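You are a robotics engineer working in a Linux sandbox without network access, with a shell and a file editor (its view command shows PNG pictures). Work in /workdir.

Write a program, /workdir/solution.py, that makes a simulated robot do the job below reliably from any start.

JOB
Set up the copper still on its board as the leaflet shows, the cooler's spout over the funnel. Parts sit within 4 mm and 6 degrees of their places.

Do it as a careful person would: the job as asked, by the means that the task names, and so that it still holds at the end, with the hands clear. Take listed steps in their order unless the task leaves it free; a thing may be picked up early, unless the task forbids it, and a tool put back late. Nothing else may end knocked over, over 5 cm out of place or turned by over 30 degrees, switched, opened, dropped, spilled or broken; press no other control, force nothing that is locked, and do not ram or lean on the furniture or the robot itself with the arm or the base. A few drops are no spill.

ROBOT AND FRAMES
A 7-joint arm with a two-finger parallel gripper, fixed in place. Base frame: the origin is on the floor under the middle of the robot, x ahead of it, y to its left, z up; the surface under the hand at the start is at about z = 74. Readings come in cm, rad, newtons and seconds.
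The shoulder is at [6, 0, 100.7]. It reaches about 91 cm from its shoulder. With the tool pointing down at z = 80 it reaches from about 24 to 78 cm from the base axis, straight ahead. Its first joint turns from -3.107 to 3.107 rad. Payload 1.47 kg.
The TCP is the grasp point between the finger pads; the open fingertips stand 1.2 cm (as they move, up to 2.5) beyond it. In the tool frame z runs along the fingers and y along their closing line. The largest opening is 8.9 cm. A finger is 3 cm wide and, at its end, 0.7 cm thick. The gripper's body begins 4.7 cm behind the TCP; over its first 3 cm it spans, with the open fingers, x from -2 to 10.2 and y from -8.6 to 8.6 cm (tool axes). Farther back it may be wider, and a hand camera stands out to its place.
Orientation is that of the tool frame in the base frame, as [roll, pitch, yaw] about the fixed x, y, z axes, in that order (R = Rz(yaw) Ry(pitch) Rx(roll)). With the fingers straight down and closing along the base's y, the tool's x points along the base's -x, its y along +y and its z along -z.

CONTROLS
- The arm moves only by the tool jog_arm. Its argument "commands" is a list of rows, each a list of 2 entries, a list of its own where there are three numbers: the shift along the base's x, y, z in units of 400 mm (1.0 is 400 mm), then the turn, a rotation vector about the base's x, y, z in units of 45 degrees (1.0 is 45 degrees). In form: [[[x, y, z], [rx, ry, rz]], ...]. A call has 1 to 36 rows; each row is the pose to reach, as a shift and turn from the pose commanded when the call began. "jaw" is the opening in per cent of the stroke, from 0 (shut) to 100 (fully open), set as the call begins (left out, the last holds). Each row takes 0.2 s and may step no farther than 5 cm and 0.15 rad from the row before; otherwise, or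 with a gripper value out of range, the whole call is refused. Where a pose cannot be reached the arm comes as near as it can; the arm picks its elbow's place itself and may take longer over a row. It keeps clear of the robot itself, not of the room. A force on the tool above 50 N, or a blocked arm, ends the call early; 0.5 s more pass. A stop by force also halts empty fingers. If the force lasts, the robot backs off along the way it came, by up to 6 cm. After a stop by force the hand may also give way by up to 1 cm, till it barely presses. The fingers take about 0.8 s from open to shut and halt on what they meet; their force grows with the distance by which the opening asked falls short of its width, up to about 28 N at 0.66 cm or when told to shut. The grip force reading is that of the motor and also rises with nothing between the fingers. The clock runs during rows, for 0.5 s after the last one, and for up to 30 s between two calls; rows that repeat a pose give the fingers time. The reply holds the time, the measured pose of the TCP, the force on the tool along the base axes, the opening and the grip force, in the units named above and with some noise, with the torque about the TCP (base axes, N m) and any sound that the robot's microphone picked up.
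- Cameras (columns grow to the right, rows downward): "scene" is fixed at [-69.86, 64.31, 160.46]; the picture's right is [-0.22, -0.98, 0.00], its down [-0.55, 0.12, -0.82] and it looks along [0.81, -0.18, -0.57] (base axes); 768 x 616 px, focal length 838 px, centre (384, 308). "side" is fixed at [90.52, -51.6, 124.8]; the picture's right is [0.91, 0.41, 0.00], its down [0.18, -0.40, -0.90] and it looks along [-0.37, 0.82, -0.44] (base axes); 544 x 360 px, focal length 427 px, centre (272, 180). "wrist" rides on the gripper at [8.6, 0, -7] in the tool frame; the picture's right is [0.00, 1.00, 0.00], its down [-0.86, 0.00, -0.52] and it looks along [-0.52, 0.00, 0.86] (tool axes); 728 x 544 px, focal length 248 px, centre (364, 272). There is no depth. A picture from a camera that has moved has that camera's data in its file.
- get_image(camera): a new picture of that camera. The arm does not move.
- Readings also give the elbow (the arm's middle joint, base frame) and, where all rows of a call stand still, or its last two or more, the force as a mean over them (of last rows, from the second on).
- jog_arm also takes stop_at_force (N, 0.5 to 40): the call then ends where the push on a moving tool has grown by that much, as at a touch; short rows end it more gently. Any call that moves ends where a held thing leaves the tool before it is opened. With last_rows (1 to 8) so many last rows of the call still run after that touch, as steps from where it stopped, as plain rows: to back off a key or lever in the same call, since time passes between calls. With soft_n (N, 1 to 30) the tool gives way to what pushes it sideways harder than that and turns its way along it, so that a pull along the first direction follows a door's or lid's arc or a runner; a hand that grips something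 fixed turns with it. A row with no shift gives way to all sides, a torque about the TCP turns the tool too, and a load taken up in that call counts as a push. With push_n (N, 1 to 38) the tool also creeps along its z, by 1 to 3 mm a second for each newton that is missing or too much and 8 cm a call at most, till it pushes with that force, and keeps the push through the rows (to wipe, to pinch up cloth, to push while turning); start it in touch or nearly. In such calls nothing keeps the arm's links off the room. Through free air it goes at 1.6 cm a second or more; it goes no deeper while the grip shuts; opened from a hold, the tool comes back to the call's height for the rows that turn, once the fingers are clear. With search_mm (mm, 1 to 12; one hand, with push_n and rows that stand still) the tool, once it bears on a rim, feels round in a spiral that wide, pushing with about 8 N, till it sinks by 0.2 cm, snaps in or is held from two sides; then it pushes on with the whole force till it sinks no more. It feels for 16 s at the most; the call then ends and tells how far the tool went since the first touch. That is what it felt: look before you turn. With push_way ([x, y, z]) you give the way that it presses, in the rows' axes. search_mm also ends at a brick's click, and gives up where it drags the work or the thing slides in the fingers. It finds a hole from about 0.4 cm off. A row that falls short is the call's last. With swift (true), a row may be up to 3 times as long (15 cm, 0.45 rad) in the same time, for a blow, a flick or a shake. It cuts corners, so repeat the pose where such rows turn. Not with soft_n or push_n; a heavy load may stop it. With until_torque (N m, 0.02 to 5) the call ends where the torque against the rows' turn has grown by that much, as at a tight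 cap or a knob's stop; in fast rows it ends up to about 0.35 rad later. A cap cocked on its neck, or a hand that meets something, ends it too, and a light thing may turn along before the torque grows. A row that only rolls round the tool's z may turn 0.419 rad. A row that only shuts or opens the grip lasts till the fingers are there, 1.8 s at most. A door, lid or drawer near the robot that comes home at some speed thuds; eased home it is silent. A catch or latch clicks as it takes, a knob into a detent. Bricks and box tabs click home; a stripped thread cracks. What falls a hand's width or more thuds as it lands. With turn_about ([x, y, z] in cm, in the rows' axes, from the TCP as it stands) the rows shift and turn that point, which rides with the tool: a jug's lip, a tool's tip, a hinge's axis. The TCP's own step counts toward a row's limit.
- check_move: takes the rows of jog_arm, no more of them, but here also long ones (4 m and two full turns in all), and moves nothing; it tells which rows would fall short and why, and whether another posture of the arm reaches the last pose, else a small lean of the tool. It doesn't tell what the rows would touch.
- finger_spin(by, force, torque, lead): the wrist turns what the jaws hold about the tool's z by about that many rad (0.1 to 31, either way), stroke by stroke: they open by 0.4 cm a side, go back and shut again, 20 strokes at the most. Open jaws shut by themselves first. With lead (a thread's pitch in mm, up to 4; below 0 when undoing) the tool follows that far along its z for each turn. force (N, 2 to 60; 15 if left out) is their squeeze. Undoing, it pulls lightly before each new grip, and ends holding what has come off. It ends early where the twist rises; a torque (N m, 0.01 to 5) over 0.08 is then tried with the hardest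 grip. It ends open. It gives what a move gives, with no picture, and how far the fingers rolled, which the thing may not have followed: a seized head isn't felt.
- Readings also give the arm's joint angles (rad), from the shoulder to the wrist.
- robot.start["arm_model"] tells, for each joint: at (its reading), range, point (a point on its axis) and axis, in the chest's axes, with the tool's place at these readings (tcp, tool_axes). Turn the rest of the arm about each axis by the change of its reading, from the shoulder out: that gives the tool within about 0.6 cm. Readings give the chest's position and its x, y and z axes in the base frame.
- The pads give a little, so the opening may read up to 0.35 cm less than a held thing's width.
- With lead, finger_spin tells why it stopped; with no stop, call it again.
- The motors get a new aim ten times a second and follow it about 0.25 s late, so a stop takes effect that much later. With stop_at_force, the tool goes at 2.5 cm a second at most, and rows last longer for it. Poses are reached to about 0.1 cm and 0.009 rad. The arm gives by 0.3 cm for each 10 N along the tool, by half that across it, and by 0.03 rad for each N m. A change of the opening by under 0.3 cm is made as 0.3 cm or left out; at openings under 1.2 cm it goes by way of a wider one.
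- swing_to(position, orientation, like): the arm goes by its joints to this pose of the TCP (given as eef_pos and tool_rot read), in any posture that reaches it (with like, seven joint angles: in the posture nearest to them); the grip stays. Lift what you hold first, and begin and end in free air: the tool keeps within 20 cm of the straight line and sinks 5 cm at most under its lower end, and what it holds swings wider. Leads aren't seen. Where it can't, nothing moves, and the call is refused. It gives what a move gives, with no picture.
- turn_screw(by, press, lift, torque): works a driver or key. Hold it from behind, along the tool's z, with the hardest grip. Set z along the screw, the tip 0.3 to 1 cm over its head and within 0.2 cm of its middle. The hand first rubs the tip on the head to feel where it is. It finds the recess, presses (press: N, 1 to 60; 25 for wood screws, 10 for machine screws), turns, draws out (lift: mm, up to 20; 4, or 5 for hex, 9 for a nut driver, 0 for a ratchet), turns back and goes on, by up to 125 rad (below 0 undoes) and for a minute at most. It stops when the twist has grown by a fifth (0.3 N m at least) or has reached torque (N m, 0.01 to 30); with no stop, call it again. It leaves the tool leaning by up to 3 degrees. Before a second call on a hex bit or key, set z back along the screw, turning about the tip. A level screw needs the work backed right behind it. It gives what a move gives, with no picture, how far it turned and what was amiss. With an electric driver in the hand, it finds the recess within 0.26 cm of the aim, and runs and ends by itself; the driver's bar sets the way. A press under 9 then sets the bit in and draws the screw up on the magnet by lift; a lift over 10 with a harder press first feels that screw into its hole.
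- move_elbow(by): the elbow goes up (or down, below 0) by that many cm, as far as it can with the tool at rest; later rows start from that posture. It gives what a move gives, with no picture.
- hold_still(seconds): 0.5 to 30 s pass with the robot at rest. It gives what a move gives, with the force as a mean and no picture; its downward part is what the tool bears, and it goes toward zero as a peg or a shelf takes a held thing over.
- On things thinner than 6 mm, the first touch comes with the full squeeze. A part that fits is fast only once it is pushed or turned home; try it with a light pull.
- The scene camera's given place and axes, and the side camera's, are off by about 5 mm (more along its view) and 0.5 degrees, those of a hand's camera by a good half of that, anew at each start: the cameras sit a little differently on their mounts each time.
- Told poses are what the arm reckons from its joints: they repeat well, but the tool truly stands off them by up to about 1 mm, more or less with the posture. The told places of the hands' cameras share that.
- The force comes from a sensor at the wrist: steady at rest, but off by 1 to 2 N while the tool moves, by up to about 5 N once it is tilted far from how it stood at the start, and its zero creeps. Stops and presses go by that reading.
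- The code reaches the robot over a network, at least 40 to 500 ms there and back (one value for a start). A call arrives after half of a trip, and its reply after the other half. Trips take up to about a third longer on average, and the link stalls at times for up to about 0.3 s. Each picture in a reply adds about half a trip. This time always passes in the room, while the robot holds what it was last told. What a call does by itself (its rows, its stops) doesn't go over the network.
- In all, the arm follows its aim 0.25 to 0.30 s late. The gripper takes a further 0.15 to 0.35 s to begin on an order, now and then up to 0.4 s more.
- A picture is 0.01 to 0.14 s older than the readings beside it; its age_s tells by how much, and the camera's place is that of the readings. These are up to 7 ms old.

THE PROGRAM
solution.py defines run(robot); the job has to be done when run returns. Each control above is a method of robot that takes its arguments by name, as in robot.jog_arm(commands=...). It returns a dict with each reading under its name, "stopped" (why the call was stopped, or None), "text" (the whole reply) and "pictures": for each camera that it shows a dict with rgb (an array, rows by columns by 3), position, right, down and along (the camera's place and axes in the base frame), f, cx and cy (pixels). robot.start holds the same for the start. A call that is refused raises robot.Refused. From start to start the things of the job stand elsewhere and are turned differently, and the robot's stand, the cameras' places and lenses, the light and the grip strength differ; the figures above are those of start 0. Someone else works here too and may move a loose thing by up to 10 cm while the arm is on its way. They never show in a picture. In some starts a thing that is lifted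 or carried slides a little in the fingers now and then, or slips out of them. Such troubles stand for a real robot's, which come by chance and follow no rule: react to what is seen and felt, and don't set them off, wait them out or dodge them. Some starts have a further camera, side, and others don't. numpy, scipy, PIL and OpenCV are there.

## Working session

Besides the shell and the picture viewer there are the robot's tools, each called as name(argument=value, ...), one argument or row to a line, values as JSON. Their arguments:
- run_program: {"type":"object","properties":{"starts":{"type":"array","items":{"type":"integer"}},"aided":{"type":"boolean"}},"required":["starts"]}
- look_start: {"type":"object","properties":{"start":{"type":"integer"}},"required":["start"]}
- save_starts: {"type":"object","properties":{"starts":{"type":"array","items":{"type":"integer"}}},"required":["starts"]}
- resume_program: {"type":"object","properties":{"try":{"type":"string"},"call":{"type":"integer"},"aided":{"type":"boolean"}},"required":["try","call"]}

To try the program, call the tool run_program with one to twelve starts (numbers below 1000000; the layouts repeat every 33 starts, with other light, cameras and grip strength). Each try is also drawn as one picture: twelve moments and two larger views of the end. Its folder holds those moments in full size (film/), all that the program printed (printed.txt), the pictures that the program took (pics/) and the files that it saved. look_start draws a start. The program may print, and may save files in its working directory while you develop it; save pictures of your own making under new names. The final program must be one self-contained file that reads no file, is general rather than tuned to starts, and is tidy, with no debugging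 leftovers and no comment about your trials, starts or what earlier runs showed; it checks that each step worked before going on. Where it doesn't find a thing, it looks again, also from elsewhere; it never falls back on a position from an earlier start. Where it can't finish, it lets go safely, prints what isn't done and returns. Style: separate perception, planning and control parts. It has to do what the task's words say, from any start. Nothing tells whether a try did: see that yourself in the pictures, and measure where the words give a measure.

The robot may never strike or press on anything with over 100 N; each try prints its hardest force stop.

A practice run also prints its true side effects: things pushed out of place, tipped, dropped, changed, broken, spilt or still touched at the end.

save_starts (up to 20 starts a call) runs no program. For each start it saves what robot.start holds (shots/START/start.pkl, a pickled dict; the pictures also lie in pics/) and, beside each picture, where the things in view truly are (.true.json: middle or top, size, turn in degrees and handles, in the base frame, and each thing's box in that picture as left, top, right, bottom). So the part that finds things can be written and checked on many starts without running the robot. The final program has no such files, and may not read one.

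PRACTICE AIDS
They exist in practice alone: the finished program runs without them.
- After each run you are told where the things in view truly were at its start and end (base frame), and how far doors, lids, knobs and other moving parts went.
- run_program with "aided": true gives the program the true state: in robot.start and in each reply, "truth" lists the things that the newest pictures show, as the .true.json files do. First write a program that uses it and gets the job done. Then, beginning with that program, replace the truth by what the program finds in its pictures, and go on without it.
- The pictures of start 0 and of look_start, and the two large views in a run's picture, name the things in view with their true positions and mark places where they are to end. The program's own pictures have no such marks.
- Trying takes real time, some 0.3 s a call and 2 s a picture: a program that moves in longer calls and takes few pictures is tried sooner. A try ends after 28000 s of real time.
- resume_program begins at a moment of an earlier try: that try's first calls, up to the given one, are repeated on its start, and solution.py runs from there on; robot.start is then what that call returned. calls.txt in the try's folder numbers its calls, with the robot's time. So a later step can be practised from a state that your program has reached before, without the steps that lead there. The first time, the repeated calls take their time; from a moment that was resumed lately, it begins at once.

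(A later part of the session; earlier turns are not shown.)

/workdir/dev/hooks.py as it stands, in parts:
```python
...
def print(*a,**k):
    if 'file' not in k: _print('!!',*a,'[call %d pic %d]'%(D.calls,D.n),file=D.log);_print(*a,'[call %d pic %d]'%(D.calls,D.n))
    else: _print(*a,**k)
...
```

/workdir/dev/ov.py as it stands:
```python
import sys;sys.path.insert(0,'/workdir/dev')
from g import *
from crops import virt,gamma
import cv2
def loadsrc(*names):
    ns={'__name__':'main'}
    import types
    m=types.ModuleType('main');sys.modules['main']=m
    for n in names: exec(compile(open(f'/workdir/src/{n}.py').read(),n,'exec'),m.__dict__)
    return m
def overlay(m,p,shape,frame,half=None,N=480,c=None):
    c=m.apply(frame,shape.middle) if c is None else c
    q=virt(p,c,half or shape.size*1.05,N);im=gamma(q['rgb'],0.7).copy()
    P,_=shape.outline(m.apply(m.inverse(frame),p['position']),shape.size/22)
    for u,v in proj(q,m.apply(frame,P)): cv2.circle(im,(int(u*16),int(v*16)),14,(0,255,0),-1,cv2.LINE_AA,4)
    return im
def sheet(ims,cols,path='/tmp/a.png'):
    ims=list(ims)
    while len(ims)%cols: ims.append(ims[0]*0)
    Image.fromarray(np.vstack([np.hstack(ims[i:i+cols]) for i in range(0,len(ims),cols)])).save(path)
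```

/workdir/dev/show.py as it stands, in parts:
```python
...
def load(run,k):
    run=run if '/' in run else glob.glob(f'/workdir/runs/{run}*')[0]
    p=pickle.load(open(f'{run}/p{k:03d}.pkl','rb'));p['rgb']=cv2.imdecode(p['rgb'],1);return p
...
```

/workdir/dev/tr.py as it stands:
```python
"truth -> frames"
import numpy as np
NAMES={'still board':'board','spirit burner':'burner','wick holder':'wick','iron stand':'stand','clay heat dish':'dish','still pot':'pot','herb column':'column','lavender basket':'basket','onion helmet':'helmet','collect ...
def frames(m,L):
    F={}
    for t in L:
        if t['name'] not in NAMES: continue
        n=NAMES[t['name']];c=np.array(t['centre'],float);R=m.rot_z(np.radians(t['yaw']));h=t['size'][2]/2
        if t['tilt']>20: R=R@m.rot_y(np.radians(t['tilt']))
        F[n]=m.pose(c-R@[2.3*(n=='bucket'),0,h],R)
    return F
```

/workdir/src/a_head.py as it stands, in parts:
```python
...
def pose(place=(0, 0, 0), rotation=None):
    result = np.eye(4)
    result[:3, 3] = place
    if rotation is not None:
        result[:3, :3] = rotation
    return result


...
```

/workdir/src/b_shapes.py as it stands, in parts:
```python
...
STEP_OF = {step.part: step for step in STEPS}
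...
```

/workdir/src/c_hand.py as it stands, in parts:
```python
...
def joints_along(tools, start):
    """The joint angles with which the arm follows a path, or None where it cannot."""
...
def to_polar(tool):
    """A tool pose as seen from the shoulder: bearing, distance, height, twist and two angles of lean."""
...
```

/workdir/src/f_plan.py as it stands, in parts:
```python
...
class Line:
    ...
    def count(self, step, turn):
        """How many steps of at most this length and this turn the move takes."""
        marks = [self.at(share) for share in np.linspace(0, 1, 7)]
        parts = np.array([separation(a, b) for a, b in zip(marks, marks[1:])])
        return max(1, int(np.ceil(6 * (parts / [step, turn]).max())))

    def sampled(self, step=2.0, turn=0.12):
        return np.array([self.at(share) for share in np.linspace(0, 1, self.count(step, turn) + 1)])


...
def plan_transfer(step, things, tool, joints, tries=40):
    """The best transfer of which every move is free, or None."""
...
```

```bash
cd /workdir; for s in 3 10; do echo "#### $s"; cut -c1-190 runs/016_start$s/log.txt; done
```

```text
#### 3
 [pic 0 call 4 10s]
 [pic 1 call 6 14s]
 [pic 2 call 8 18s]
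 [pic 3 call 10 21s]
 [pic 4 call 12 25s]
 [pic 5 call 14 28s]
 [pic 6 call 16 35s]
 [pic 7 call 18 45s]
  _sight board sc 0.78 sup 0.59 n 2012  err [ 0.15 -0.02 -0.03] lean 0.0/0 dyaw 0.0 at [67.75 27.58 73.97] 15s
  _sight leaflet sc 0.87 sup 0.68 n 222   at [99.79 23.89 74.  ] 6s
  _sight pedestal sc 0.81 sup 0.58 n 327  err [0.12 0.18 0.  ] lean 0.0/0 at [93.12 10.68 74.  ] 1s
  _sight dish sc 1.02 sup 0.80 n 654  err [-0.1   0.21  0.  ] lean 0.0/0 at [26.7  47.01 74.  ] 1s
  _sight pot sc 0.91 sup 0.73 n 534  err [-0.04  0.14  0.01] lean 0.0/0 at [34.86 30.74 74.01] 6s
  _sight bucket sc 1.10 sup 0.85 n 405  err [-0.03  0.17 -0.01] lean 0.0/0 dyaw 0.9 at [79.99  0.84 73.99] 2s
  _sight stand sc 1.00 sup 0.80 n 1474  err [-0.08  0.08  0.  ] lean 0.0/0 dyaw 0.4 at [46.12 51.78 74.  ] 8s
  _sight cradle sc 0.81 sup 0.68 n 306   at [90.67 -9.56 74.39] 6s
  _sight pipe sc 0.87 sup 0.76 n 282  err [-0.03  0.04 -0.05] lean 0.0/0 dyaw -0.1 at [90.67 -9.66 74.4 ] 1s
  _sight helmet sc 1.02 sup 0.82 n 305  err [ 0.02  0.07 -0.01] lean 0.0/0 at [65.92  5.97 73.99] 5s
  _sight coil sc 0.83 sup 0.73 n 286  err [ 0.    0.06 -0.  ] lean 0.0/0 at [ 76.4  -12.64  74.  ] 3s
  _sight column sc 0.99 sup 0.79 n 519  err [-0.05  0.12  0.  ] lean 0.0/0 at [53.75 18.32 74.  ] 1s
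  _sight burner sc 0.84 sup 0.67 n 275  err [-0.01  0.13  0.  ] lean 0.0/0 at [48.29 27.03 74.  ] 1s
  _sight basket sc 0.87 sup 0.67 n 372  err [-0.03  0.09  0.  ] lean 0.0/0 at [59.17 12.09 74.  ] 1s
  _sight flask sc 0.90 sup 0.70 n 365  err [0.02 0.02 0.  ] lean 0.0/0 at [56.22  1.92 74.  ] 1s
  _sight rack sc 1.12 sup 0.93 n 483   at [47.16 13.27 73.99] 5s
  _sight funnel sc 1.13 sup 0.94 n 327  err [-0.01  0.1   0.01] lean 0.0/0 at [44.89 10.3  74.01] 1s
  _sight thermometer sc 0.90 sup 0.68 n 212  err [-0.02  0.08  0.05] lean 0.0/0 at [40.38 41.78 74.  ] 1s
  _sight wick sc 0.97 sup 0.78 n 194  err [-0.02  0.02  0.05] lean 0.0/0 at [66.48 -7.78 74.  ] 1s
  follow board sc 1.04 sup 0.82 n 2004 moved [-0.01  0.   -0.02] 0.0deg err [-0.01  0.11 -0.04] lean 0.0/0 dyaw 0.3
  follow leaflet sc 1.19 sup 0.98 n 208 moved [ 0.  0. -0.] 0.0deg 
  follow pedestal sc 1.10 sup 0.86 n 328 moved [ 0.   -0.   -0.01] 0.0deg err [-0.07  0.07 -0.  ] lean 0.0/0
  follow dish sc 1.13 sup 0.90 n 650 moved [ 0.   -0.    0.01] 0.0deg err [-0.02  0.04  0.02] lean 0.0/0
  follow pot sc 0.92 sup 0.75 n 535 moved [0.   0.02 0.  ] 0.0deg err [-0.04  0.12  0.01] lean 0.0/0
  follow bucket sc 1.10 sup 0.85 n 407 moved [-0.    0.01 -0.01] 0.0deg err [-0.01  0.16 -0.01] lean 0.0/0 dyaw 0.8
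  follow stand sc 1.00 sup 0.80 n 1478 moved [-0.   -0.01 -0.  ] 0.0deg err [-0.08  0.07 -0.  ] lean 0.0/0 dyaw 0.4
  follow cradle sc 0.92 sup 0.75 n 287 moved [ 0.   -0.   -0.01] 0.1deg 
  follow pipe sc 0.89 sup 0.78 n 275 moved [-0.01 -0.    0.01] 0.0deg err [-0.02  0.04 -0.05] lean 0.0/0 dyaw -0.1
  follow helmet sc 1.03 sup 0.83 n 301 moved [ 0.   -0.   -0.01] 0.0deg err [ 0.03  0.08 -0.01] lean 0.0/0
  follow coil sc 0.82 sup 0.72 n 286 moved [-0.01  0.01 -0.  ] 0.0deg err [ 0.01  0.06 -0.  ] lean 0.0/0
  follow column sc 1.00 sup 0.80 n 519 moved [-0.  0.  0.] 0.0deg err [-0.05  0.11  0.  ] lean 0.0/0
  follow burner sc 0.85 sup 0.67 n 274 moved [-0.02 -0.01 -0.  ] 0.0deg err [-0.02  0.12 -0.  ] lean 0.0/0
  follow basket sc 0.87 sup 0.68 n 372 moved [-0.02  0.    0.  ] 0.0deg err [-0.03  0.09  0.  ] lean 0.0/0
  follow flask sc 0.90 sup 0.70 n 367 moved [0.01 0.   0.  ] 0.0deg err [0.01 0.03 0.01] lean 0.0/0
  follow rack sc 1.18 sup 0.96 n 458 moved [ 0. -0. -0.] 0.0deg 
  follow funnel sc 1.14 sup 0.95 n 327 moved [ 0. -0.  0.] 0.0deg err [-0.01  0.1   0.01] lean 0.0/0
  follow thermometer sc 0.90 sup 0.67 n 212 moved [-0.01 -0.   -0.  ] 0.0deg err [-0.01  0.08  0.05] lean 0.0/0
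  follow wick sc 0.96 sup 0.77 n 194 moved [ 0.01  0.   -0.  ] 0.0deg err [-0.01  0.02  0.04] lean 0.0/0
mount [-0.    0.11 -0.08] [ 0.03  0.29 -0.1 ] missing []
== burner call 18 172s tilt 0 [ 0.57 50.2  77.41 -0.05  0.   -0.  ] [ 0.6  63.48 78.99 -0.02 -0.    0.  ] q3 0.8
  call 19 jog_arm {'jaw': 83.3} -> [48.23 27.11 84.44] F [-0.1 -0.1  0.4] open 7.41 0.0 
 [pic 8 call 20 198s]
  follow burner sc -0.12 sup 0.11 n 141 moved [ 0.15 -0.12 -0.  ] 0.0deg err [ 5.55  1.31 -0.  ] lean 0.0/0
!! Setback: the burner is not where it was. [call 20 pic 9]
 [pic 9 call 22 202s]
 [pic 10 call 24 206s]
 [pic 11 call 26 212s]
  at_seat burner sc 0.61 sup 0.43 n 197 moved [-0.16  0.04  0.  ] 0.0deg err [15.2  10.46  1.57] lean 0.0/0
  _sight burner sc 0.76 sup 0.57 n 188  err [15.11 10.53  1.68] lean 139.5/0 at [57.59 34.83 79.38] 5s
!! Stopped: the burner cannot be reached. [call 29 pic 12]
!! Not done: burner, wick, stand, dish, pot, column, basket, helmet, flask, funnel, pedestal, bucket, coil, pipe, thermometer. [call 29 pic 12]
!! real 283s [call 29 pic 12]
#### 10
 [pic 0 call 4 10s]
 [pic 1 call 6 15s]
 [pic 2 call 8 19s]
 [pic 3 call 10 23s]
 [pic 4 call 12 27s]
 [pic 5 call 14 34s]
 [pic 6 call 16 39s]
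 [pic 7 call 18 49s]
  _sight board sc 0.66 sup 0.46 n 2159  err [-0.11 -0.13 -0.03] lean 0.0/0 dyaw 1.4 at [59.29 26.67 73.97] 17s
  _sight leaflet sc 0.70 sup 0.51 n 122   at [93.51 33.06 74.  ] 5s
  _sight pedestal sc 0.71 sup 0.49 n 441  err [-0.5  -0.11 -0.01] lean 0.0/0 at [85.5  10.39 73.99] 1s
  _sight dish sc 0.67 sup 0.50 n 518  err [-0.09 -0.15 -0.01] lean 0.0/0 at [14.71 45.35 73.99] 1s
  _sight pot sc 0.88 sup 0.71 n 442  err [ 0.05 -0.05  0.  ] lean 0.0/0 at [28.45 31.45 74.  ] 6s
  _sight bucket sc 1.08 sup 0.83 n 454  err [ 0.02 -0.02  0.01] lean 0.0/0 dyaw 0.7 at [76.47  1.09 74.01] 2s
  _sight stand sc 0.96 sup 0.77 n 1648  err [ 0.09  0.02 -0.04] lean 0.0/0 dyaw 0.4 at [37.49 45.52 73.96] 8s
  _sight cradle sc 0.81 sup 0.70 n 331   at [83.74 -9.7  74.39] 13s
  _sight pipe sc 0.76 sup 0.67 n 306  err [ 0.09 -0.12 -0.04] lean 0.0/0 dyaw -0.2 at [83.69 -9.82 74.41] 1s
  _sight helmet sc 0.92 sup 0.72 n 307  err [0.05 0.01 0.01] lean 0.0/0 at [58.85  7.51 74.01] 5s
  _sight coil sc 0.85 sup 0.74 n 307  err [ 0.13 -0.09  0.  ] lean 0.0/0 at [ 71.13 -10.49  74.  ] 3s
  _sight column sc 1.00 sup 0.78 n 507  err [ 0.01 -0.03  0.  ] lean 0.0/0 at [46.51 19.27 74.  ] 1s
  _sight burner sc 0.80 sup 0.63 n 275  err [ 0.01  0.03 -0.  ] lean 0.0/0 at [39.11 25.13 74.  ] 1s
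  _sight basket sc 0.92 sup 0.71 n 385  err [ 0.08 -0.06 -0.  ] lean 0.0/0 at [53.78 14.84 74.  ] 3s
  _sight flask sc 0.92 sup 0.72 n 340  err [ 0.02 -0.03  0.01] lean 0.0/0 at [61.12 -4.13 74.01] 1s
  _sight rack sc 1.10 sup 0.93 n 464   at [40.14 13.18 74.01] 5s
  _sight funnel sc 1.04 sup 0.85 n 295  err [ 0.02 -0.05  0.01] lean 0.0/0 at [48.62  3.85 74.01] 1s
  _sight thermometer sc 0.64 sup 0.49 n 169  err [31.7  25.64 -0.12] lean 97.5/0 at [75.23 38.28 75.81] 16s
  _sight wick sc 0.83 sup 0.68 n 187  err [ 0.01 -0.08  0.05] lean 0.0/0 at [56.91 -9.28 74.  ] 1s
  follow board sc 1.04 sup 0.83 n 2162 moved [ 0.01 -0.   -0.02] 0.0deg err [ 0.1  -0.02 -0.05] lean 0.0/0 dyaw 0.3
  follow leaflet sc 0.72 sup 0.53 n 117 moved [-0. -0.  0.] 0.0deg 
  follow pedestal sc 1.10 sup 0.85 n 409 moved [-0.01  0.    0.02] 0.0deg err [ 0.03 -0.01  0.01] lean 0.0/0
  follow dish sc 1.10 sup 0.89 n 511 moved [-0.01  0.   -0.02] 0.0deg err [ 0.07  0.02 -0.03] lean 0.0/0
  follow pot sc 0.89 sup 0.71 n 439 moved [ 0.01 -0.    0.  ] 0.0deg err [ 0.06 -0.05  0.01] lean 0.0/0
  follow bucket sc 1.08 sup 0.83 n 453 moved [-0.01  0.   -0.  ] 0.2deg err [ 0.02 -0.01  0.  ] lean 0.0/0 dyaw 0.7
  follow stand sc 0.96 sup 0.77 n 1648 moved [ 0.01  0.01 -0.02] 0.0deg err [ 0.09  0.03 -0.07] lean 0.0/0 dyaw 0.4
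  follow cradle sc 0.94 sup 0.77 n 298 moved [-0.   -0.01 -0.01] 0.0deg 
  follow pipe sc 0.83 sup 0.72 n 290 moved [-0.01 -0.    0.02] 0.0deg err [ 0.09 -0.11 -0.02] lean 0.0/0 dyaw -0.2
  follow helmet sc 0.92 sup 0.72 n 307 moved [-0.   -0.    0.01] 0.0deg err [0.05 0.01 0.01] lean 0.0/0
  follow coil sc 0.85 sup 0.74 n 308 moved [ 0. -0.  0.] 0.0deg err [ 0.13 -0.09  0.  ] lean 0.0/0
  follow column sc 0.99 sup 0.78 n 507 moved [-0. -0.  0.] 0.0deg err [ 0.01 -0.04  0.  ] lean 0.0/0
  follow burner sc 0.80 sup 0.64 n 275 moved [ 0.    0.01 -0.  ] 0.0deg err [ 0.01  0.03 -0.  ] lean 0.0/0
  follow basket sc 0.90 sup 0.70 n 385 moved [-0.   -0.03 -0.  ] 0.0deg err [ 0.08 -0.07 -0.  ] lean 0.0/0
  follow flask sc 0.91 sup 0.71 n 338 moved [-0.01  0.02  0.01] 0.0deg err [ 0.01 -0.04  0.02] lean 0.0/0
  follow rack sc 1.09 sup 0.92 n 466 moved [-0. -0.  0.] 0.0deg 
  follow funnel sc 1.04 sup 0.85 n 295 moved [-0.    0.    0.01] 0.0deg err [ 0.02 -0.04  0.01] lean 0.0/0
  follow thermometer sc 0.63 sup 0.47 n 166 moved [ 0.11  0.03 -0.03] 2.5deg err [31.85 25.7  -0.2 ] lean 99.3/0
  follow wick sc 0.83 sup 0.68 n 187 moved [-0.  0. -0.] 0.0deg err [ 0.01 -0.08  0.05] lean 0.0/0
mount [ 0.11 -0.11 -0.76] [0.06 0.12 0.06] missing []
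 [pic 8 call 20 204s]
 [pic 9 call 22 208s]
 [pic 10 call 24 212s]
  follow thermometer sc 0.76 sup 0.58 n 159 moved [-0.03 -0.2   0.19] 11.9deg err [31.94 25.54 -0.14] lean 104.7/0
== burner call 24 223s tilt 0 [ 0.65 41.56 77.41 -1.43  0.    0.  ] [ 0.67 56.84 78.99  0.4  -0.    0.  ] q3 -0.9
  call 25 jog_arm {'jaw': 83.3} -> [42.02 22.83 91.22] F [0.3 0.  0.1] open 7.4 0.1 
!! Setback: the arm did not get through (None). [call 25 pic 11]
!! Stopped: the burner cannot be reached. [call 25 pic 11]
!! Not done: burner, wick, stand, dish, pot, column, basket, helmet, flask, funnel, pedestal, bucket, coil, pipe, thermometer. [call 25 pic 11]
!! real 552s [call 25 pic 11]
```

```bash
cd /workdir; cat src/c_hand.py; tail -n 5 runs/016_start10/calls.txt | cut -c1-900; ls runs/016_start10; cat dev/show.py
```

```text
# ======================================================================================
# The robot
# ======================================================================================

FULL_OPENING = 8.88
PAD_HALF_WIDTH = 1.5
PAD_LENGTH = 3.6
CAMERA_PLACE = np.array([8.6, 0.0, -7.0])
CAMERA_SIGHT = np.array([-0.516, 0.0, 0.857])
DOWN = np.diag([1.0, -1.0, -1.0])

SHOULDER = np.array([6.0, 0.0, 100.7])
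LINKS = np.array([[0, 0, 0], [0, 0, 0], [0, 0, 29.3], [5.25, 0, 0], [-7.75, 0, 34.25], [0, 0, 0], [-7.6, 0, 9.7]])
FLANGE_TO_TCP = 15.0
JOINT_LOW = np.array([-2.95, -1.9, -2.9, 0.52, -2.9, -1.55, -2.95])
JOINT_HIGH = np.array([2.95, 1.95, 2.9, 3.1, 2.9, 3.0, 2.95])


def fingertip(opening):
    """How far beyond the TCP the fingers end; they swing on links as they close."""
    return float(np.sqrt(5.5 ** 2 - (opening / 2 - 0.9) ** 2) - 3.0)


def prism(half_width, outline):
    """The corners of a plate whose outline is given in the tool's y and z."""
    return np.array([(x, y, z) for x in (-half_width, half_width) for y, z in outline])


def finger_outlines(opening):
    """One finger and its links, as seen along the tool's x."""
    y, z = opening / 2, fingertip(opening)
    return ([(y, z), (y + 0.7, z), (y + 1.25, z - PAD_LENGTH), (y, z - PAD_LENGTH)],
            [(y - 0.1, z - PAD_LENGTH), (y + 1.7, z - 3.7), (y + 4.2, z - 6.6), (y + 4.2, z - 8.0),
             (4.0, -9.5), (1.0, -7.0), (max(y - 1.2, 0), z - 4.8)])


def finger_solids(opening):
    """Both fingers and their links, each solid as a set of corners."""
    return [prism(PAD_HALF_WIDTH, outline) * [1, side, 1] for side in (-1, 1) for outline in finger_outlines(opening)]


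def along_outline(outline, spacing):
    corners = np.array(outline, float)
    return np.vstack([np.linspace(a, b, int(np.ceil(np.linalg.norm(b - a) / spacing)), endpoint=False)
                      for a, b in zip(corners, np.roll(corners, -1, 0))])


def finger_points(opening, links=True):
    """Points on the fingers' surface, in the tool frame."""
    finger, link = finger_outlines(opening)
    points = [(x, y, z) for x in (-1.5, -0.5, 0.5, 1.5) for y, z in along_outline(finger, 0.95)]
    if links:
        points += [(x, y, z) for x in (-1.5, 0, 1.5) for y, z in along_outline(link, 1.6)]
    return np.vstack([points, np.multiply(points, [1, -1, 1])])


def box_points(low, high, spacing=1.6):
    points = grid(*[np.linspace(a, b, int(np.ceil((b - a) / spacing)) + 1) for a, b in zip(low, high)])
    return points[(np.isclose(points, low) | np.isclose(points, high)).any(1)]


BODY_POINTS = np.vstack([box_points((-2.6, -5.1, -10), (2.6, 5.1, -4.7), 1.8), box_points((-5.7, -2, -12), (-3, 2, -8), 2.0),
                         box_points((7.5, -1.5, -10), (10.9, 1.5, -5.8), 1.7), box_points((4, -1.5, -13), (8, 1.5, -10), 3.0)])


def forward(joints):
    """For rows of joint angles: the tool's pose, and a point on and the axis of each joint."""
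    rotation = np.tile(np.eye(3), (len(joints), 1, 1))
    place = np.tile(SHOULDER, (len(joints), 1))
    points, axes = [], []
    for index, link in enumerate(LINKS):
        place = place + rotation @ link
        a, b, about = (2, 0, 1) if index % 2 else (0, 1, 2)
        cos, sin = np.cos(joints[:, index, None]), np.sin(joints[:, index, None])
        first, second = rotation[:, :, a].copy(), rotation[:, :, b].copy()
        rotation[:, :, a], rotation[:, :, b] = cos * first + sin * second, cos * second - sin * first
        points.append(place)
        axes.append(rotation[:, :, about].copy())
    tools = poses(place + FLANGE_TO_TCP * rotation[:, :, 2], rotation * [-1, -1, 1])
    return tools, np.stack(points, 1), np.stack(axes, 1)


def arm_spheres(joints):
    """Spheres that enclose the arm behind the gripper: their middles for each row, and their radii."""
    _, points, axes = forward(joints)
    elbow, wrist, flange = points[:, 3], points[:, 5], points[:, 6]
    spheres = [(flange + along * axes[:, 6], 4.6) for along in (3, -1, -5, -9)]
    spheres += [(wrist + aside * axes[:, 5], 5.2) for aside in (-4.5, 0, 4.5)]
    spheres += [(wrist - back * axes[:, 4] + aside * axes[:, 5], 5.0) for back in (6, 12) for aside in (-3, 3)]
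    spheres += [(wrist - back * axes[:, 4], 5.2) for back in (17, 22, 27)]
    spheres += [(elbow + aside * axes[:, 3], 7.5) for aside in (-4, 4)]
    spheres += [((elbow + wrist - 27 * axes[:, 4]) / 2, 7.0), ((elbow + 2 * points[:, 2] + SHOULDER) / 4, 7.5)]
    return np.stack([s[0] for s in spheres], 1), np.array([s[1] for s in spheres])


def solve_joints(tools, joints, rounds, ease=np.ones(7)):
    """Moves rows of joint angles toward the tool poses by least squares; also tells which got there."""
    for remaining in range(rounds, -1, -1):
        now, points, axes = forward(joints)
        turn = vector_of(tools[:, :3, :3] @ now[:, :3, :3].swapaxes(1, 2))
        error = np.c_[(tools[:, :3, 3] - now[:, :3, 3]) / 30, turn]
        reached = np.linalg.norm(error, axis=1) < 0.003
        if reached.all() or not remaining:
            return joints, reached
        motion = np.concatenate([np.cross(axes, now[:, None, :3, 3] - points) / 30, axes], 2) * ease[:, None]
        step = (motion @ np.linalg.solve(motion.swapaxes(1, 2) @ motion + 0.002 * np.eye(6), error[..., None]))[..., 0] * ease
        joints = np.clip(joints + step / np.maximum(1, np.abs(step).max(1, keepdims=True) / 0.4), JOINT_LOW, JOINT_HIGH)


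def usual_joints(tools):
    """Joint angles for the tool poses with the elbow up; also tells which poses are in reach."""
    offset = tools[:, :3, 3] - 12 * tools[:, :3, 2] - SHOULDER
    joints = np.tile([0, 0.3, 0, 1.6, 0, 1.1, 0], (len(tools), 1))
    joints[:, 0] = np.arctan2(offset[:, 1], offset[:, 0])
    rest = forward(joints)[0][:, :3, :3].swapaxes(1, 2) @ tools[:, :3, :3]
    joints[:, 6] = np.arctan2(rest[:, 1, 0] - rest[:, 0, 1], rest[:, 0, 0] + rest[:, 1, 1])
    return solve_joints(tools, joints, 24, np.array([1, 1, 0.25, 1, 1, 1, 1]))


def joints_along(tools, start):
    """The joint angles with which the arm follows a path, or None where it cannot."""
    track = [np.asarray(start, float)[None]]
    for tool in tools:
        joints, reached = solve_joints(tool[None], track[-1], 12)
        if not reached[0] or np.abs(joints - track[-1]).max() > 0.5:
            return None
        track.append(joints)
    return np.vstack(track[1:])


def to_polar(tool):
    """A tool pose as seen from the shoulder: bearing, distance, height, twist and two angles of lean."""
    offset = tool[:3, 3] - SHOULDER
    attitude = rot_z(-heading(offset)) @ tool[:3, :3] @ DOWN
    lean = rotation_between(UP, attitude[:, 2])
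    twist = yaw_of(lean.T @ attitude)
    return np.r_[heading(offset), np.hypot(*offset[:2]), tool[2, 3], twist, (rot_z(-twist) @ vector_of(lean))[:2]]


def from_polar(polar):
    bearing, distance, height, twist, *lean = polar
    place = np.r_[SHOULDER[:2] + distance * np.array([np.cos(bearing), np.sin(bearing)]), height]
    return pose(place, rot_z(bearing + twist) @ rot_of([*lean, 0]) @ DOWN)
21 74.5 s jog_arm
22 74.8 s get_image
23 77.5 s jog_arm
24 77.7 s get_image
25 92.5 s jog_arm
calls.txt
film
film.png
log.txt
p000.pkl
p001.pkl
p002.pkl
p003.pkl
p004.pkl
p005.pkl
p006.pkl
p007.pkl
p008.pkl
p009.pkl
p010.pkl
pics
printed.txt
solution.py
start.pkl
"usage: show.py RUN pic[:name[:half]] ...  (name -> zoom + overlay of believed pose)"
import sys;sys.path.insert(0,'/workdir/dev')
from ov import *
import tr
m=loadsrc('a_head','b_shapes','c_hand','d_see','e_find')
def load(run,k):
    run=run if '/' in run else glob.glob(f'/workdir/runs/{run}*')[0]
    p=pickle.load(open(f'{run}/p{k:03d}.pkl','rb'));p['rgb']=cv2.imdecode(p['rgb'],1);return p
def picture(p,err=None):
    mt=m.Mount(p['nominal'] if 'nominal' in p else m.inverse(m.pose(p['tcp'],p['R']))@m.camera_pose(p));mt.error=p['mount'] if err is None else err
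    return m.Picture(p,mt,m.pose(p['tcp'],p['R']) if p['rgb'].shape[0]==544 else None,p['opening'])
def zoom(P,name,fr,half=None,N=420,others=()):
    sh=m.SHAPES[name];c=m.apply(fr,sh.middle);uv=P.project(c[None])[0]
    h=(half or sh.size*1.15)*P.focal/((c-P.eye)@P.frame[:3,2]);s=N/2/h
    A=np.array([[s,0,N/2-s*uv[0]],[0,s,N/2-s*uv[1]]])
    im=gamma(cv2.warpAffine(P.rgb,A,(N,N),flags=cv2.INTER_CUBIC),.7).copy()
    pts,nr=m.visible_edges(P,sh,fr,others);off,st=m.match_edges(P,pts,nr,2)
    for (u,v),o,t in zip(P.project(pts)@A[:,:2].T+A[:,2],off,st): cv2.circle(im,(int(u*16),int(v*16)),17,(0,255,0) if t>.3 and abs(o)<1 else (255,0,255),-1,cv2.LINE_AA,4)
    return im
if __name__=='__main__':
    ims=[]
    for a in sys.argv[2:]:
        a=a.split(':');p=load(sys.argv[1],int(a[0]));P=picture(p)
        if len(a)==1: im=np.zeros((420,420,3),np.uint8);im[:314]=gamma(cv2.resize(P.rgb,(420,314),interpolation=cv2.INTER_AREA),.8)
        else:
            n=a[1].rstrip('!')
            if a[1].endswith('!'): fr=m.shifted(tr.frames(m,p['truth'])[n],[0,0,0])
            else:
                try: fr=load(sys.argv[1],int(a[0])+1)['things'][n]
                except FileNotFoundError: fr=p['things'][n]
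            im=zoom(P,n,fr,float(a[2]) if len(a)>2 else None)
        cv2.putText(im,':'.join(a),(4,412),0,.5,(255,255,0));ims.append(im)
    sheet(ims,min(4,len(ims)))
```

```bash
cd /workdir; cat src/d_see.py
```

```text
# ======================================================================================
# Perception
# ======================================================================================

ORIENTATIONS = 8


class Mount:
    """How a camera truly sits, as a correction in its own axes to where it is said to be."""

    def __init__(self, nominal=None):
        self.nominal = nominal
        self.error = np.zeros(6)

    def matrix(self):
        return pose(self.error[:3], rot_of(self.error[3:]))


def camera_pose(raw):
    return pose(raw['position'], Rotation.from_matrix(np.c_[raw['right'], raw['down'], raw['along']]).as_matrix())


class Picture:
    """One camera picture. `tool` and `opening` are given for the camera on the hand."""

    def __init__(self, raw, mount, tool=None, opening=None):
        self.rgb = np.asarray(raw['rgb'], np.uint8)
        self.told = camera_pose(raw) if tool is None else tool @ mount.nominal
        self.focal = float(raw['f'])
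        self.centre = np.array([raw['cx'], raw['cy']]) - 0.5
        self.mount, self.tool, self.opening = mount, tool, opening
        self.smooth = cv2.GaussianBlur(self.rgb.astype(np.float32), (0, 0), 0.7)
        self.mask_hand()
        self._gradients()

    @property
    def frame(self):
        return self.told @ self.mount.matrix()

    @property
    def eye(self):
        return self.frame[:3, 3]

    def project(self, points):
        local = apply(inverse(self.frame), points)
        return self.centre + self.focal * local[..., :2] / np.maximum(local[..., 2:], 0.5)

    def flow(self, points):
        """Pixels moved per cm that each point moves, as (point, picture axis, room axis)."""
        frame = self.frame
        local = apply(inverse(frame), points)
        depth = np.maximum(local[:, 2], 0.5)[:, None, None]
        return self.focal / depth * (frame[:3, :2].T - local[:, :2, None] / depth * frame[:3, 2])

    def pixels(self, uv):
        """Flat indices of the pixels at uv; what lies outside gets a pixel of the unusable border."""
        rows, cols = self.usable.shape
        return (np.clip(uv[..., 1] + 0.5, 0, rows - 1).astype(np.int32) * cols
                + np.clip(uv[..., 0] + 0.5, 0, cols - 1).astype(np.int32))

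    def shows(self, points):
        return self.usable.ravel()[self.pixels(self.project(points))] > 0

    def mask_hand(self):
        """Marks the pixels that show the room, as the mount is now known."""
        self.usable, self._cache = np.zeros(self.rgb.shape[:2], np.uint8), {}
        self.usable[3:-3, 3:-3] = 1
        if self.tool is not None:
            hand = np.zeros_like(self.usable)
            body = prism(2.7, [(-5.3, -4.6), (5.3, -4.6), (5.3, -7.5), (-5.3, -7.5)])
            for corners in finger_solids(self.opening) + [body]:
                uv = np.round(self.project(apply(self.tool, corners))).astype(np.int32)
                cv2.fillConvexPoly(hand, cv2.convexHull(uv), 1)
            self.usable[cv2.dilate(hand, np.ones((9, 9), np.uint8)) > 0] = 0

    def _gradients(self):
        gx, gy = (cv2.Sobel(self.smooth, -1, *d, ksize=3) / 8 for d in ((1, 0), (0, 1)))
        self.tensor = np.dstack([(gx * gx).sum(2), (gx * gy).sum(2), (gy * gy).sum(2)])
        energy = np.sqrt(self.tensor[::3, ::3, 0] + self.tensor[::3, ::3, 2])
        self.grain = max(float(np.percentile(energy[self.usable[::3, ::3] > 0], 30)), 0.7)

    def edge_strength(self, tensor, normal):
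        """From 0 to 1: how clearly the gradients show an edge with this normal."""
        nx, ny = normal[..., 0], normal[..., 1]
        across = tensor[..., 0] * nx * nx + 2 * tensor[..., 1] * nx * ny + tensor[..., 2] * ny * ny
        along = tensor[..., 0] + tensor[..., 2] - across
        clear = np.sqrt(np.maximum(across, 0)) - 1.5 * np.sqrt(np.maximum(along, 0)) - 0.3 * self.grain
        clear = np.maximum(clear, 0)
        return clear / (clear + 2.5 * self.grain)

    def likeness(self, colour):
        """For each pixel, from -127 to 127: how much it looks like this colour and unlike the bench."""
        if 'colours' not in self._cache:
            logs = np.log(self.smooth.reshape(-1, 3) + 6)
            features = logs @ np.float32([[1, 0, 1 / 3], [-1, -1, 1 / 3], [0, 1, 1 / 3]])
            sample = features[::7][self.usable.ravel()[::7] > 0]
            grey = sample[np.abs(sample[:, :2]).max(1) < 0.22]
            features -= np.median(grey if len(grey) else sample, axis=0)
            near = {name: np.exp(-0.5 * (((features - np.float32(mean)) / np.float32(width)) ** 2).sum(1))
                    for name, (mean, width) in COLOURS.items()}
            rival = {name: 0.03 + 0.8 * near['bench'] * (name != 'bench') for name in near}
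            self._cache['colours'] = {name: (254 * value / (value + rival[name]) - 127).astype(np.int8) for name, value in near.items()}
        return self._cache['colours'][colour]

    def edge_maps(self, slack):
        """Edge strength for each orientation, widened by `slack` pixels."""
        if ('edges', slack) not in self._cache:
            maps = []
            for a in np.arange(ORIENTATIONS) * np.pi / ORIENTATIONS:
                strength = self.edge_strength(self.tensor, np.array([np.cos(a), np.sin(a)], np.float32))
                strength = (255 * strength * self.usable).astype(np.uint8)
                if slack:
                    disc = cv2.getStructuringElement(cv2.MORPH_ELLIPSE, (2 * slack + 1,) * 2)
                    strength = cv2.blur(cv2.dilate(strength, disc), (3, 3))
                maps.append(strength.ravel())
            self._cache['edges', slack] = np.array(maps)
        return self._cache['edges', slack]


def in_sight(picture, points, blockers):
    keep = picture.shows(points)
    for other, frame in blockers:
        back = inverse(frame)
        keep[keep] = ~other.hides(apply(back, points[keep]), apply(back, picture.eye))
    return keep


def colour_match(shape, frame, pictures, blockers=()):
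    """From -1 to 1: how well the pictures show the thing's colours where it is thought to be."""
    values = [np.zeros(5)]
    for picture in pictures:
        points, colours = shape.faces(apply(inverse(frame), picture.eye), shape.grain)
        points = apply(frame, points)
        keep = in_sight(picture, points, blockers)
        pixels = picture.pixels(picture.project(points))
        values += [picture.likeness(colour)[pixels[keep & (colours == colour)]] for colour in set(colours)]
    return float(np.concatenate(values).mean() / 127)


def edge_points(picture, shape, frame, blockers, pixels_apart):
    """A thing's edge points that the picture shows and their tangents, in the thing's own frame."""
    distance = np.linalg.norm(apply(frame, shape.middle) - picture.eye)
    spacing = max(pixels_apart * distance / picture.focal, shape.size / 40)
    points, tangents = shape.outline(apply(inverse(frame), picture.eye), spacing)
    keep = in_sight(picture, apply(frame, points), blockers)
    return points[keep], tangents[keep]


def visible_edges(picture, shape, frame, blockers=(), pixels_apart=3.0):
    """A thing's edge points that the picture shows, with their normals in the picture."""
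    points, tangents = edge_points(picture, shape, frame, blockers, pixels_apart)
    points = apply(frame, points)
    along = unit(np.einsum('nij,nj->ni', picture.flow(points), tangents @ frame[:3, :3].T))
    return points, along[:, ::-1] * [1, -1]


def match_edges(picture, points, normals, reach):
    """For each point, the offset in pixels to the likeliest edge along its normal, and its strength."""
    if not len(points):
        return np.zeros(0), np.zeros(0)
    run = np.arange(-reach - 0.5, reach + 0.6, 0.5)
    uv = (picture.project(points)[:, None] + run[None, :, None] * normals[:, None]).astype(np.float32)
    tensor = cv2.remap(picture.tensor, uv[..., 0], uv[..., 1], cv2.INTER_CUBIC)
    nx, ny = normals[:, :1], normals[:, 1:]
    slope = np.sqrt(np.maximum(tensor[..., 0] * nx * nx + 2 * tensor[..., 1] * nx * ny + tensor[..., 2] * ny * ny, 0))
    strength = picture.edge_strength(tensor, normals[:, None])[:, 1:-1]
    peak = (slope[:, 1:-1] >= slope[:, 2:]) & (slope[:, 1:-1] > slope[:, :-2])
    best = np.argmax(strength * peak * np.exp(-(run[1:-1] / reach) ** 2), axis=1)
    rows = np.arange(len(points))
    before, at, after = (slope[rows, best + k] for k in range(3))
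    fraction = np.clip((after - before) / np.maximum(2 * (2 * at - before - after), 1e-6), -0.5, 0.5)
    return run[best + 1] + 0.5 * fraction, (strength * peak)[rows, best]


@dataclass
class Sighting:
    """A fitted pose. `support` is the share of the visible edges that were found where they belong."""
    frame: np.ndarray = None
    support: float = 0.0
    count: int = 0
    doubt: np.ndarray = None
    colour: float = 0.0

    @property
    def score(self):
        return self.support + 0.3 * self.colour


def edge_terms(picture, shape, frame, blockers, reach, pixels_apart=3.0):
    """Matched edge points, their pull (pixels per cm), their offsets and their weights."""
    points, normals = visible_edges(picture, shape, frame, blockers, pixels_apart)
    offsets, strength = match_edges(picture, points, normals, reach)
    pull = np.einsum('ni,nij->nj', normals, picture.flow(points))
    return points, pull, offsets, strength


def robust_step(jacobian, offsets, strength, reach, stiffness, moved, rounds):
    """The change that best explains the offsets, with little heed to stray ones; and its normal matrix."""
    step = np.zeros(len(stiffness))
    for _ in range(rounds):
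        weighted = jacobian.T * (strength ** 2 / (1 + ((offsets - jacobian @ step) / (0.3 * reach)) ** 2))
        normal = weighted @ jacobian + np.diag(stiffness)
        step = np.linalg.solve(normal, weighted @ offsets - stiffness * moved)
    return step, normal


def refine(shape, frame, pictures, freedom, blockers=(), axes=np.eye(3), pivot=None, reaches=(4, 3, 2, 1.5)):
    """Fits a pose to the edges in the pictures.

    `freedom` tells how far it may shift along the axes and turn about them; `pivot` is a point of the shape.
    """
    freedom = np.maximum(np.asarray(freedom, float), 1e-5)
    pivot = apply(frame, shape.middle if pivot is None else pivot)
    moved = np.zeros(6)
    for reach in reaches:
        terms = [edge_terms(picture, shape, frame, blockers, reach) for picture in pictures]
        points, pull, offsets, strength = (np.concatenate(t) for t in zip(*terms))
        jacobian = np.c_[pull @ axes, np.cross(points - pivot, pull) @ axes]
        step, normal = robust_step(jacobian, offsets, strength, reach, freedom ** -2.0, moved, 6)
        moved += step
        frame = shifted(turned(frame, rot_of(axes @ step[3:]), pivot), axes @ step[:3])
        pivot = pivot + axes @ step[:3]
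    found = (strength > 0.3) & (np.abs(offsets - jacobian @ step) < 1.0)
    return Sighting(frame, float(found.sum() / max(len(found), 20)), len(found), np.sqrt(np.diag(np.linalg.inv(normal))))


def edge_scores(shape, frame, pictures, options, blockers=(), slack=0):
    """For each of the poses near `frame`, the mean edge strength under the thing's outline."""
    total, count = np.zeros(len(options)), 10
    for picture in pictures:
        points, tangents = edge_points(picture, shape, frame, blockers, 3.0 + slack)
        uv = picture.project(apply_each(options, points))
        along = picture.project(apply_each(options, points + 0.1 * tangents)) - uv
        bins = np.round(np.arctan2(-along[..., 0], along[..., 1]) * ORIENTATIONS / np.pi).astype(int) % ORIENTATIONS
        total += picture.edge_maps(slack)[bins, picture.pixels(uv)].sum(1) / 255
        count += len(points)
    return total / count


def best_apart(places, scores, count, apart):
    """The indices of the best scores whose places lie apart from each other."""
    scores, chosen = np.array(scores, float), []
    while len(chosen) < count and np.isfinite(scores).any():
        chosen.append(int(np.argmax(scores)))
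        scores[np.linalg.norm(places - places[chosen[-1]], axis=1) < apart] = -np.inf
    return chosen


def track(shape, frame, pictures, options, freedom, blockers=(), **more):
    """The best fit of a thing that may have moved from `frame` to any of the poses `options`."""
    scores = edge_scores(shape, frame, pictures, options, blockers, slack=2)
    fits = [refine(shape, frame, pictures, freedom, blockers, **more)]
    marks = shape.marks(options)
    for index in best_apart(marks, scores, 2, 0.4):
        if all(np.linalg.norm(marks[index] - shape.marks(fit.frame)) > 0.2 for fit in fits):
            fits.append(refine(shape, options[index], pictures, freedom, blockers, **more))
    return max(fits, key=lambda fit: fit.support + 0.03 * (fit is fits[0]))


def swivel(shape, frame, pictures, reach, blockers=()):
    """The turn of a nearly round thing about its own axis at which its legs or spout fit the pictures best."""
    body, limbs = shape.body_and_limbs
    turns = poses(np.zeros((17, 3)), [rot_z(a) for a in np.linspace(-0.14, 0.14, 17)])
    best = (0, frame)
    for angle in steps(reach, 0.28):
        base = frame @ pose(rotation=rot_z(angle))
        scores = sum(edge_scores(limbs, base, pictures, base @ turns, [*blockers, (body, frame)], slack) for slack in (0, 2))
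        scores += 0.5 * colour_match(limbs, base @ turns[np.argmax(scores)], pictures, [(body, frame)])
        best = max(best, (scores.max(), base @ turns[np.argmax(scores)]), key=lambda option: option[0])
    return best[1]


def best_views(pictures, shape, frame, count=4):
    """The pictures that show the most of a thing."""
    points = apply(frame, shape.skin(2 * shape.grain)[0])
    return sorted(pictures, key=lambda picture: -picture.shows(points).mean() / np.linalg.norm(picture.eye - frame[:3, 3]))[:count]


def calibrate(things, pictures, mount, reaches=(7, 6, 5, 4, 3, 2, 1.5)):
    """Fits the camera's mount and the places of the standing things together; returns the places."""
    names = [name for name in things if lean_of(things[name]) < 0.05]
    views = {name: best_views(pictures, SHAPES[name], things[name], 8 if name == 'board' else 5) for name in names}
    things = dict(things)
    stiffness = np.r_[[0.5 ** -2] * 3, [0.008 ** -2] * 3, np.ones(3 * len(names))]
    for reach in reaches:
        rows, offsets, strength = [], [], []
        for index, name in enumerate(names):
            frame = things[name]
            for picture in views[name]:
                points, pull, offset, clear = edge_terms(picture, SHAPES[name], frame, blockers_of(things, name), reach, 4.0)
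                axes, row = picture.frame[:3, :3], np.zeros((len(points), len(stiffness)))
                row[:, :6] = np.c_[-pull @ axes, -np.cross(points - picture.eye, pull) @ axes]
                row[:, 6 + 3 * index:9 + 3 * index] = np.c_[pull[:, :2], np.cross(points - frame[:3, 3], pull)[:, 2] * has_yaw(name)]
                rows.append(row)
                offsets.append(offset)
                strength.append(clear * (0.3 if name == 'leaflet' else 1))
        moved = np.r_[mount.error, np.zeros(3 * len(names))]
        step = robust_step(np.vstack(rows), np.concatenate(offsets), np.concatenate(strength), reach, stiffness, moved, 8)[0]
        mount.error = mount.error + step[:6]
        for name, (x, y, yaw) in zip(names, step[6:].reshape(-1, 3)):
            things[name] = shifted(turned(things[name], rot_z(yaw), things[name][:3, 3]), [x, y, 0])
    return things


def without(things, *names):
    return {name: frame for name, frame in things.items() if name not in names}


def blockers_of(things, name, frame=None):
    """The things that may hide a part of this one: the near ones, and those that stand high."""
    place = (things[name] if frame is None else frame)[:3, 3]
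    return [(SHAPES[other], at) for other, at in without(things, name, 'leaflet').items()
            if at[2, 3] > BENCH + 5 or np.linalg.norm(at[:2, 3] - place[:2]) < SHAPES[name].size + SHAPES[other].size + 12]
```

```bash
cd /workdir; cat > dev/t3.py <<'E'
import sys;sys.path.insert(0,'/workdir/dev')
from show import *
m=loadsrc('a_head','b_shapes','c_hand','d_see','e_find','f_plan')
np.set_printoptions(suppress=True,precision=2,linewidth=200)
for k in range(11):
    p=load('016_start10',k);print(k,p['q'],m.to_polar(m.pose(p['tcp'],p['R'])))
tool=m.pose(p['tcp'],p['R']);q=p['q']
t=m.plan_transfer(m.STEP_OF['burner'],p['things'],tool,q)
for leg in t.route: print(leg.first,leg.last,leg.count(4.4,.13))
tools=np.vstack([l.sampled(4.4,.13) for l in t.route]);tr_=m.joints_along(tools,q)
for a,b in zip(tools,tr_): print(a[:3,3],b)
E
OMP_NUM_THREADS=1 python3 dev/t3.py; python3 dev/show.py 016_start10 8 10 10:thermometer:8; cp /tmp/a.png /tmp/b.png; python3 dev/show.py 016_start3 8 9 10 11
```

```text
0 [ 0.78 -0.05  0.28  2.11  0.04  0.53 -0.03] [  1.06  57.06 103.97  -0.     0.01  -0.55]
1 [ 0.46 -0.05  0.01  2.11 -0.    0.53 -0.  ] [  0.46  56.95 103.98   0.    -0.01  -0.55]
2 [ 0.14 -0.05 -0.27  2.11 -0.02  0.54  0.02] [ -0.14  56.95 104.06  -0.     0.01  -0.55]
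3 [ 0.07 -0.78 -0.21  2.66 -0.24  0.86  0.19] [ -0.18  35.01 101.91  -0.    -0.    -0.4 ]
4 [ 0.52 -0.85 -0.04  2.7  -0.05  0.9   0.04] [  0.46  32.96 101.99   0.01   0.    -0.39]
5 [ 0.95 -0.77  0.14  2.66  0.15  0.85 -0.12] [  1.11  35.05 102.     0.    -0.    -0.4 ]
6 [ 0.94  0.08 -0.53  1.95  0.14  1.18 -2.01] [ 0.46 48.05 97.06  1.9   0.01 -0.1 ]
7 [ 0.86  0.07 -0.36  1.96 -0.08  1.16  1.97] [ 0.47 47.95 96.96 -1.9  -0.   -0.11]
8 [ 1.24  0.53 -1.02  2.09 -1.18 -0.5   1.33] [ 0.53 62.05 92.15  0.   -0.01 -0.86]
9 [ 1.77  0.52 -1.13  2.13 -0.88  0.02  1.54] [ 0.73 61.93 92.1  -0.5   0.01 -0.87]
10 [ 0.7   0.76 -0.93  1.77 -1.4  -1.05  1.22] [ 0.33 62.01 92.04  0.51 -0.01 -0.87]
[ 0.33 62.01 92.04  0.51 -0.01 -0.87] [ 0.33 46.   92.04  0.51 -0.01 -0.87] 4
[ 0.33 46.   92.04  0.51 -0.01 -0.87] [ 0.65 41.56 91.   -1.43  0.    0.  ] 15
[ 0.65 41.56 91.   -1.43  0.    0.  ] [ 0.65 41.56 84.41 -1.43  0.    0.  ] 2Traceback (most recent call last):
  File "/workdir/dev/t3.py", line 11, in <module>
    for a,b in zip(tools,tr_): print(a[:3,3],b)
               ~~~^^^^^^^^^^^
TypeError: 'NoneType' object is not iterable
```

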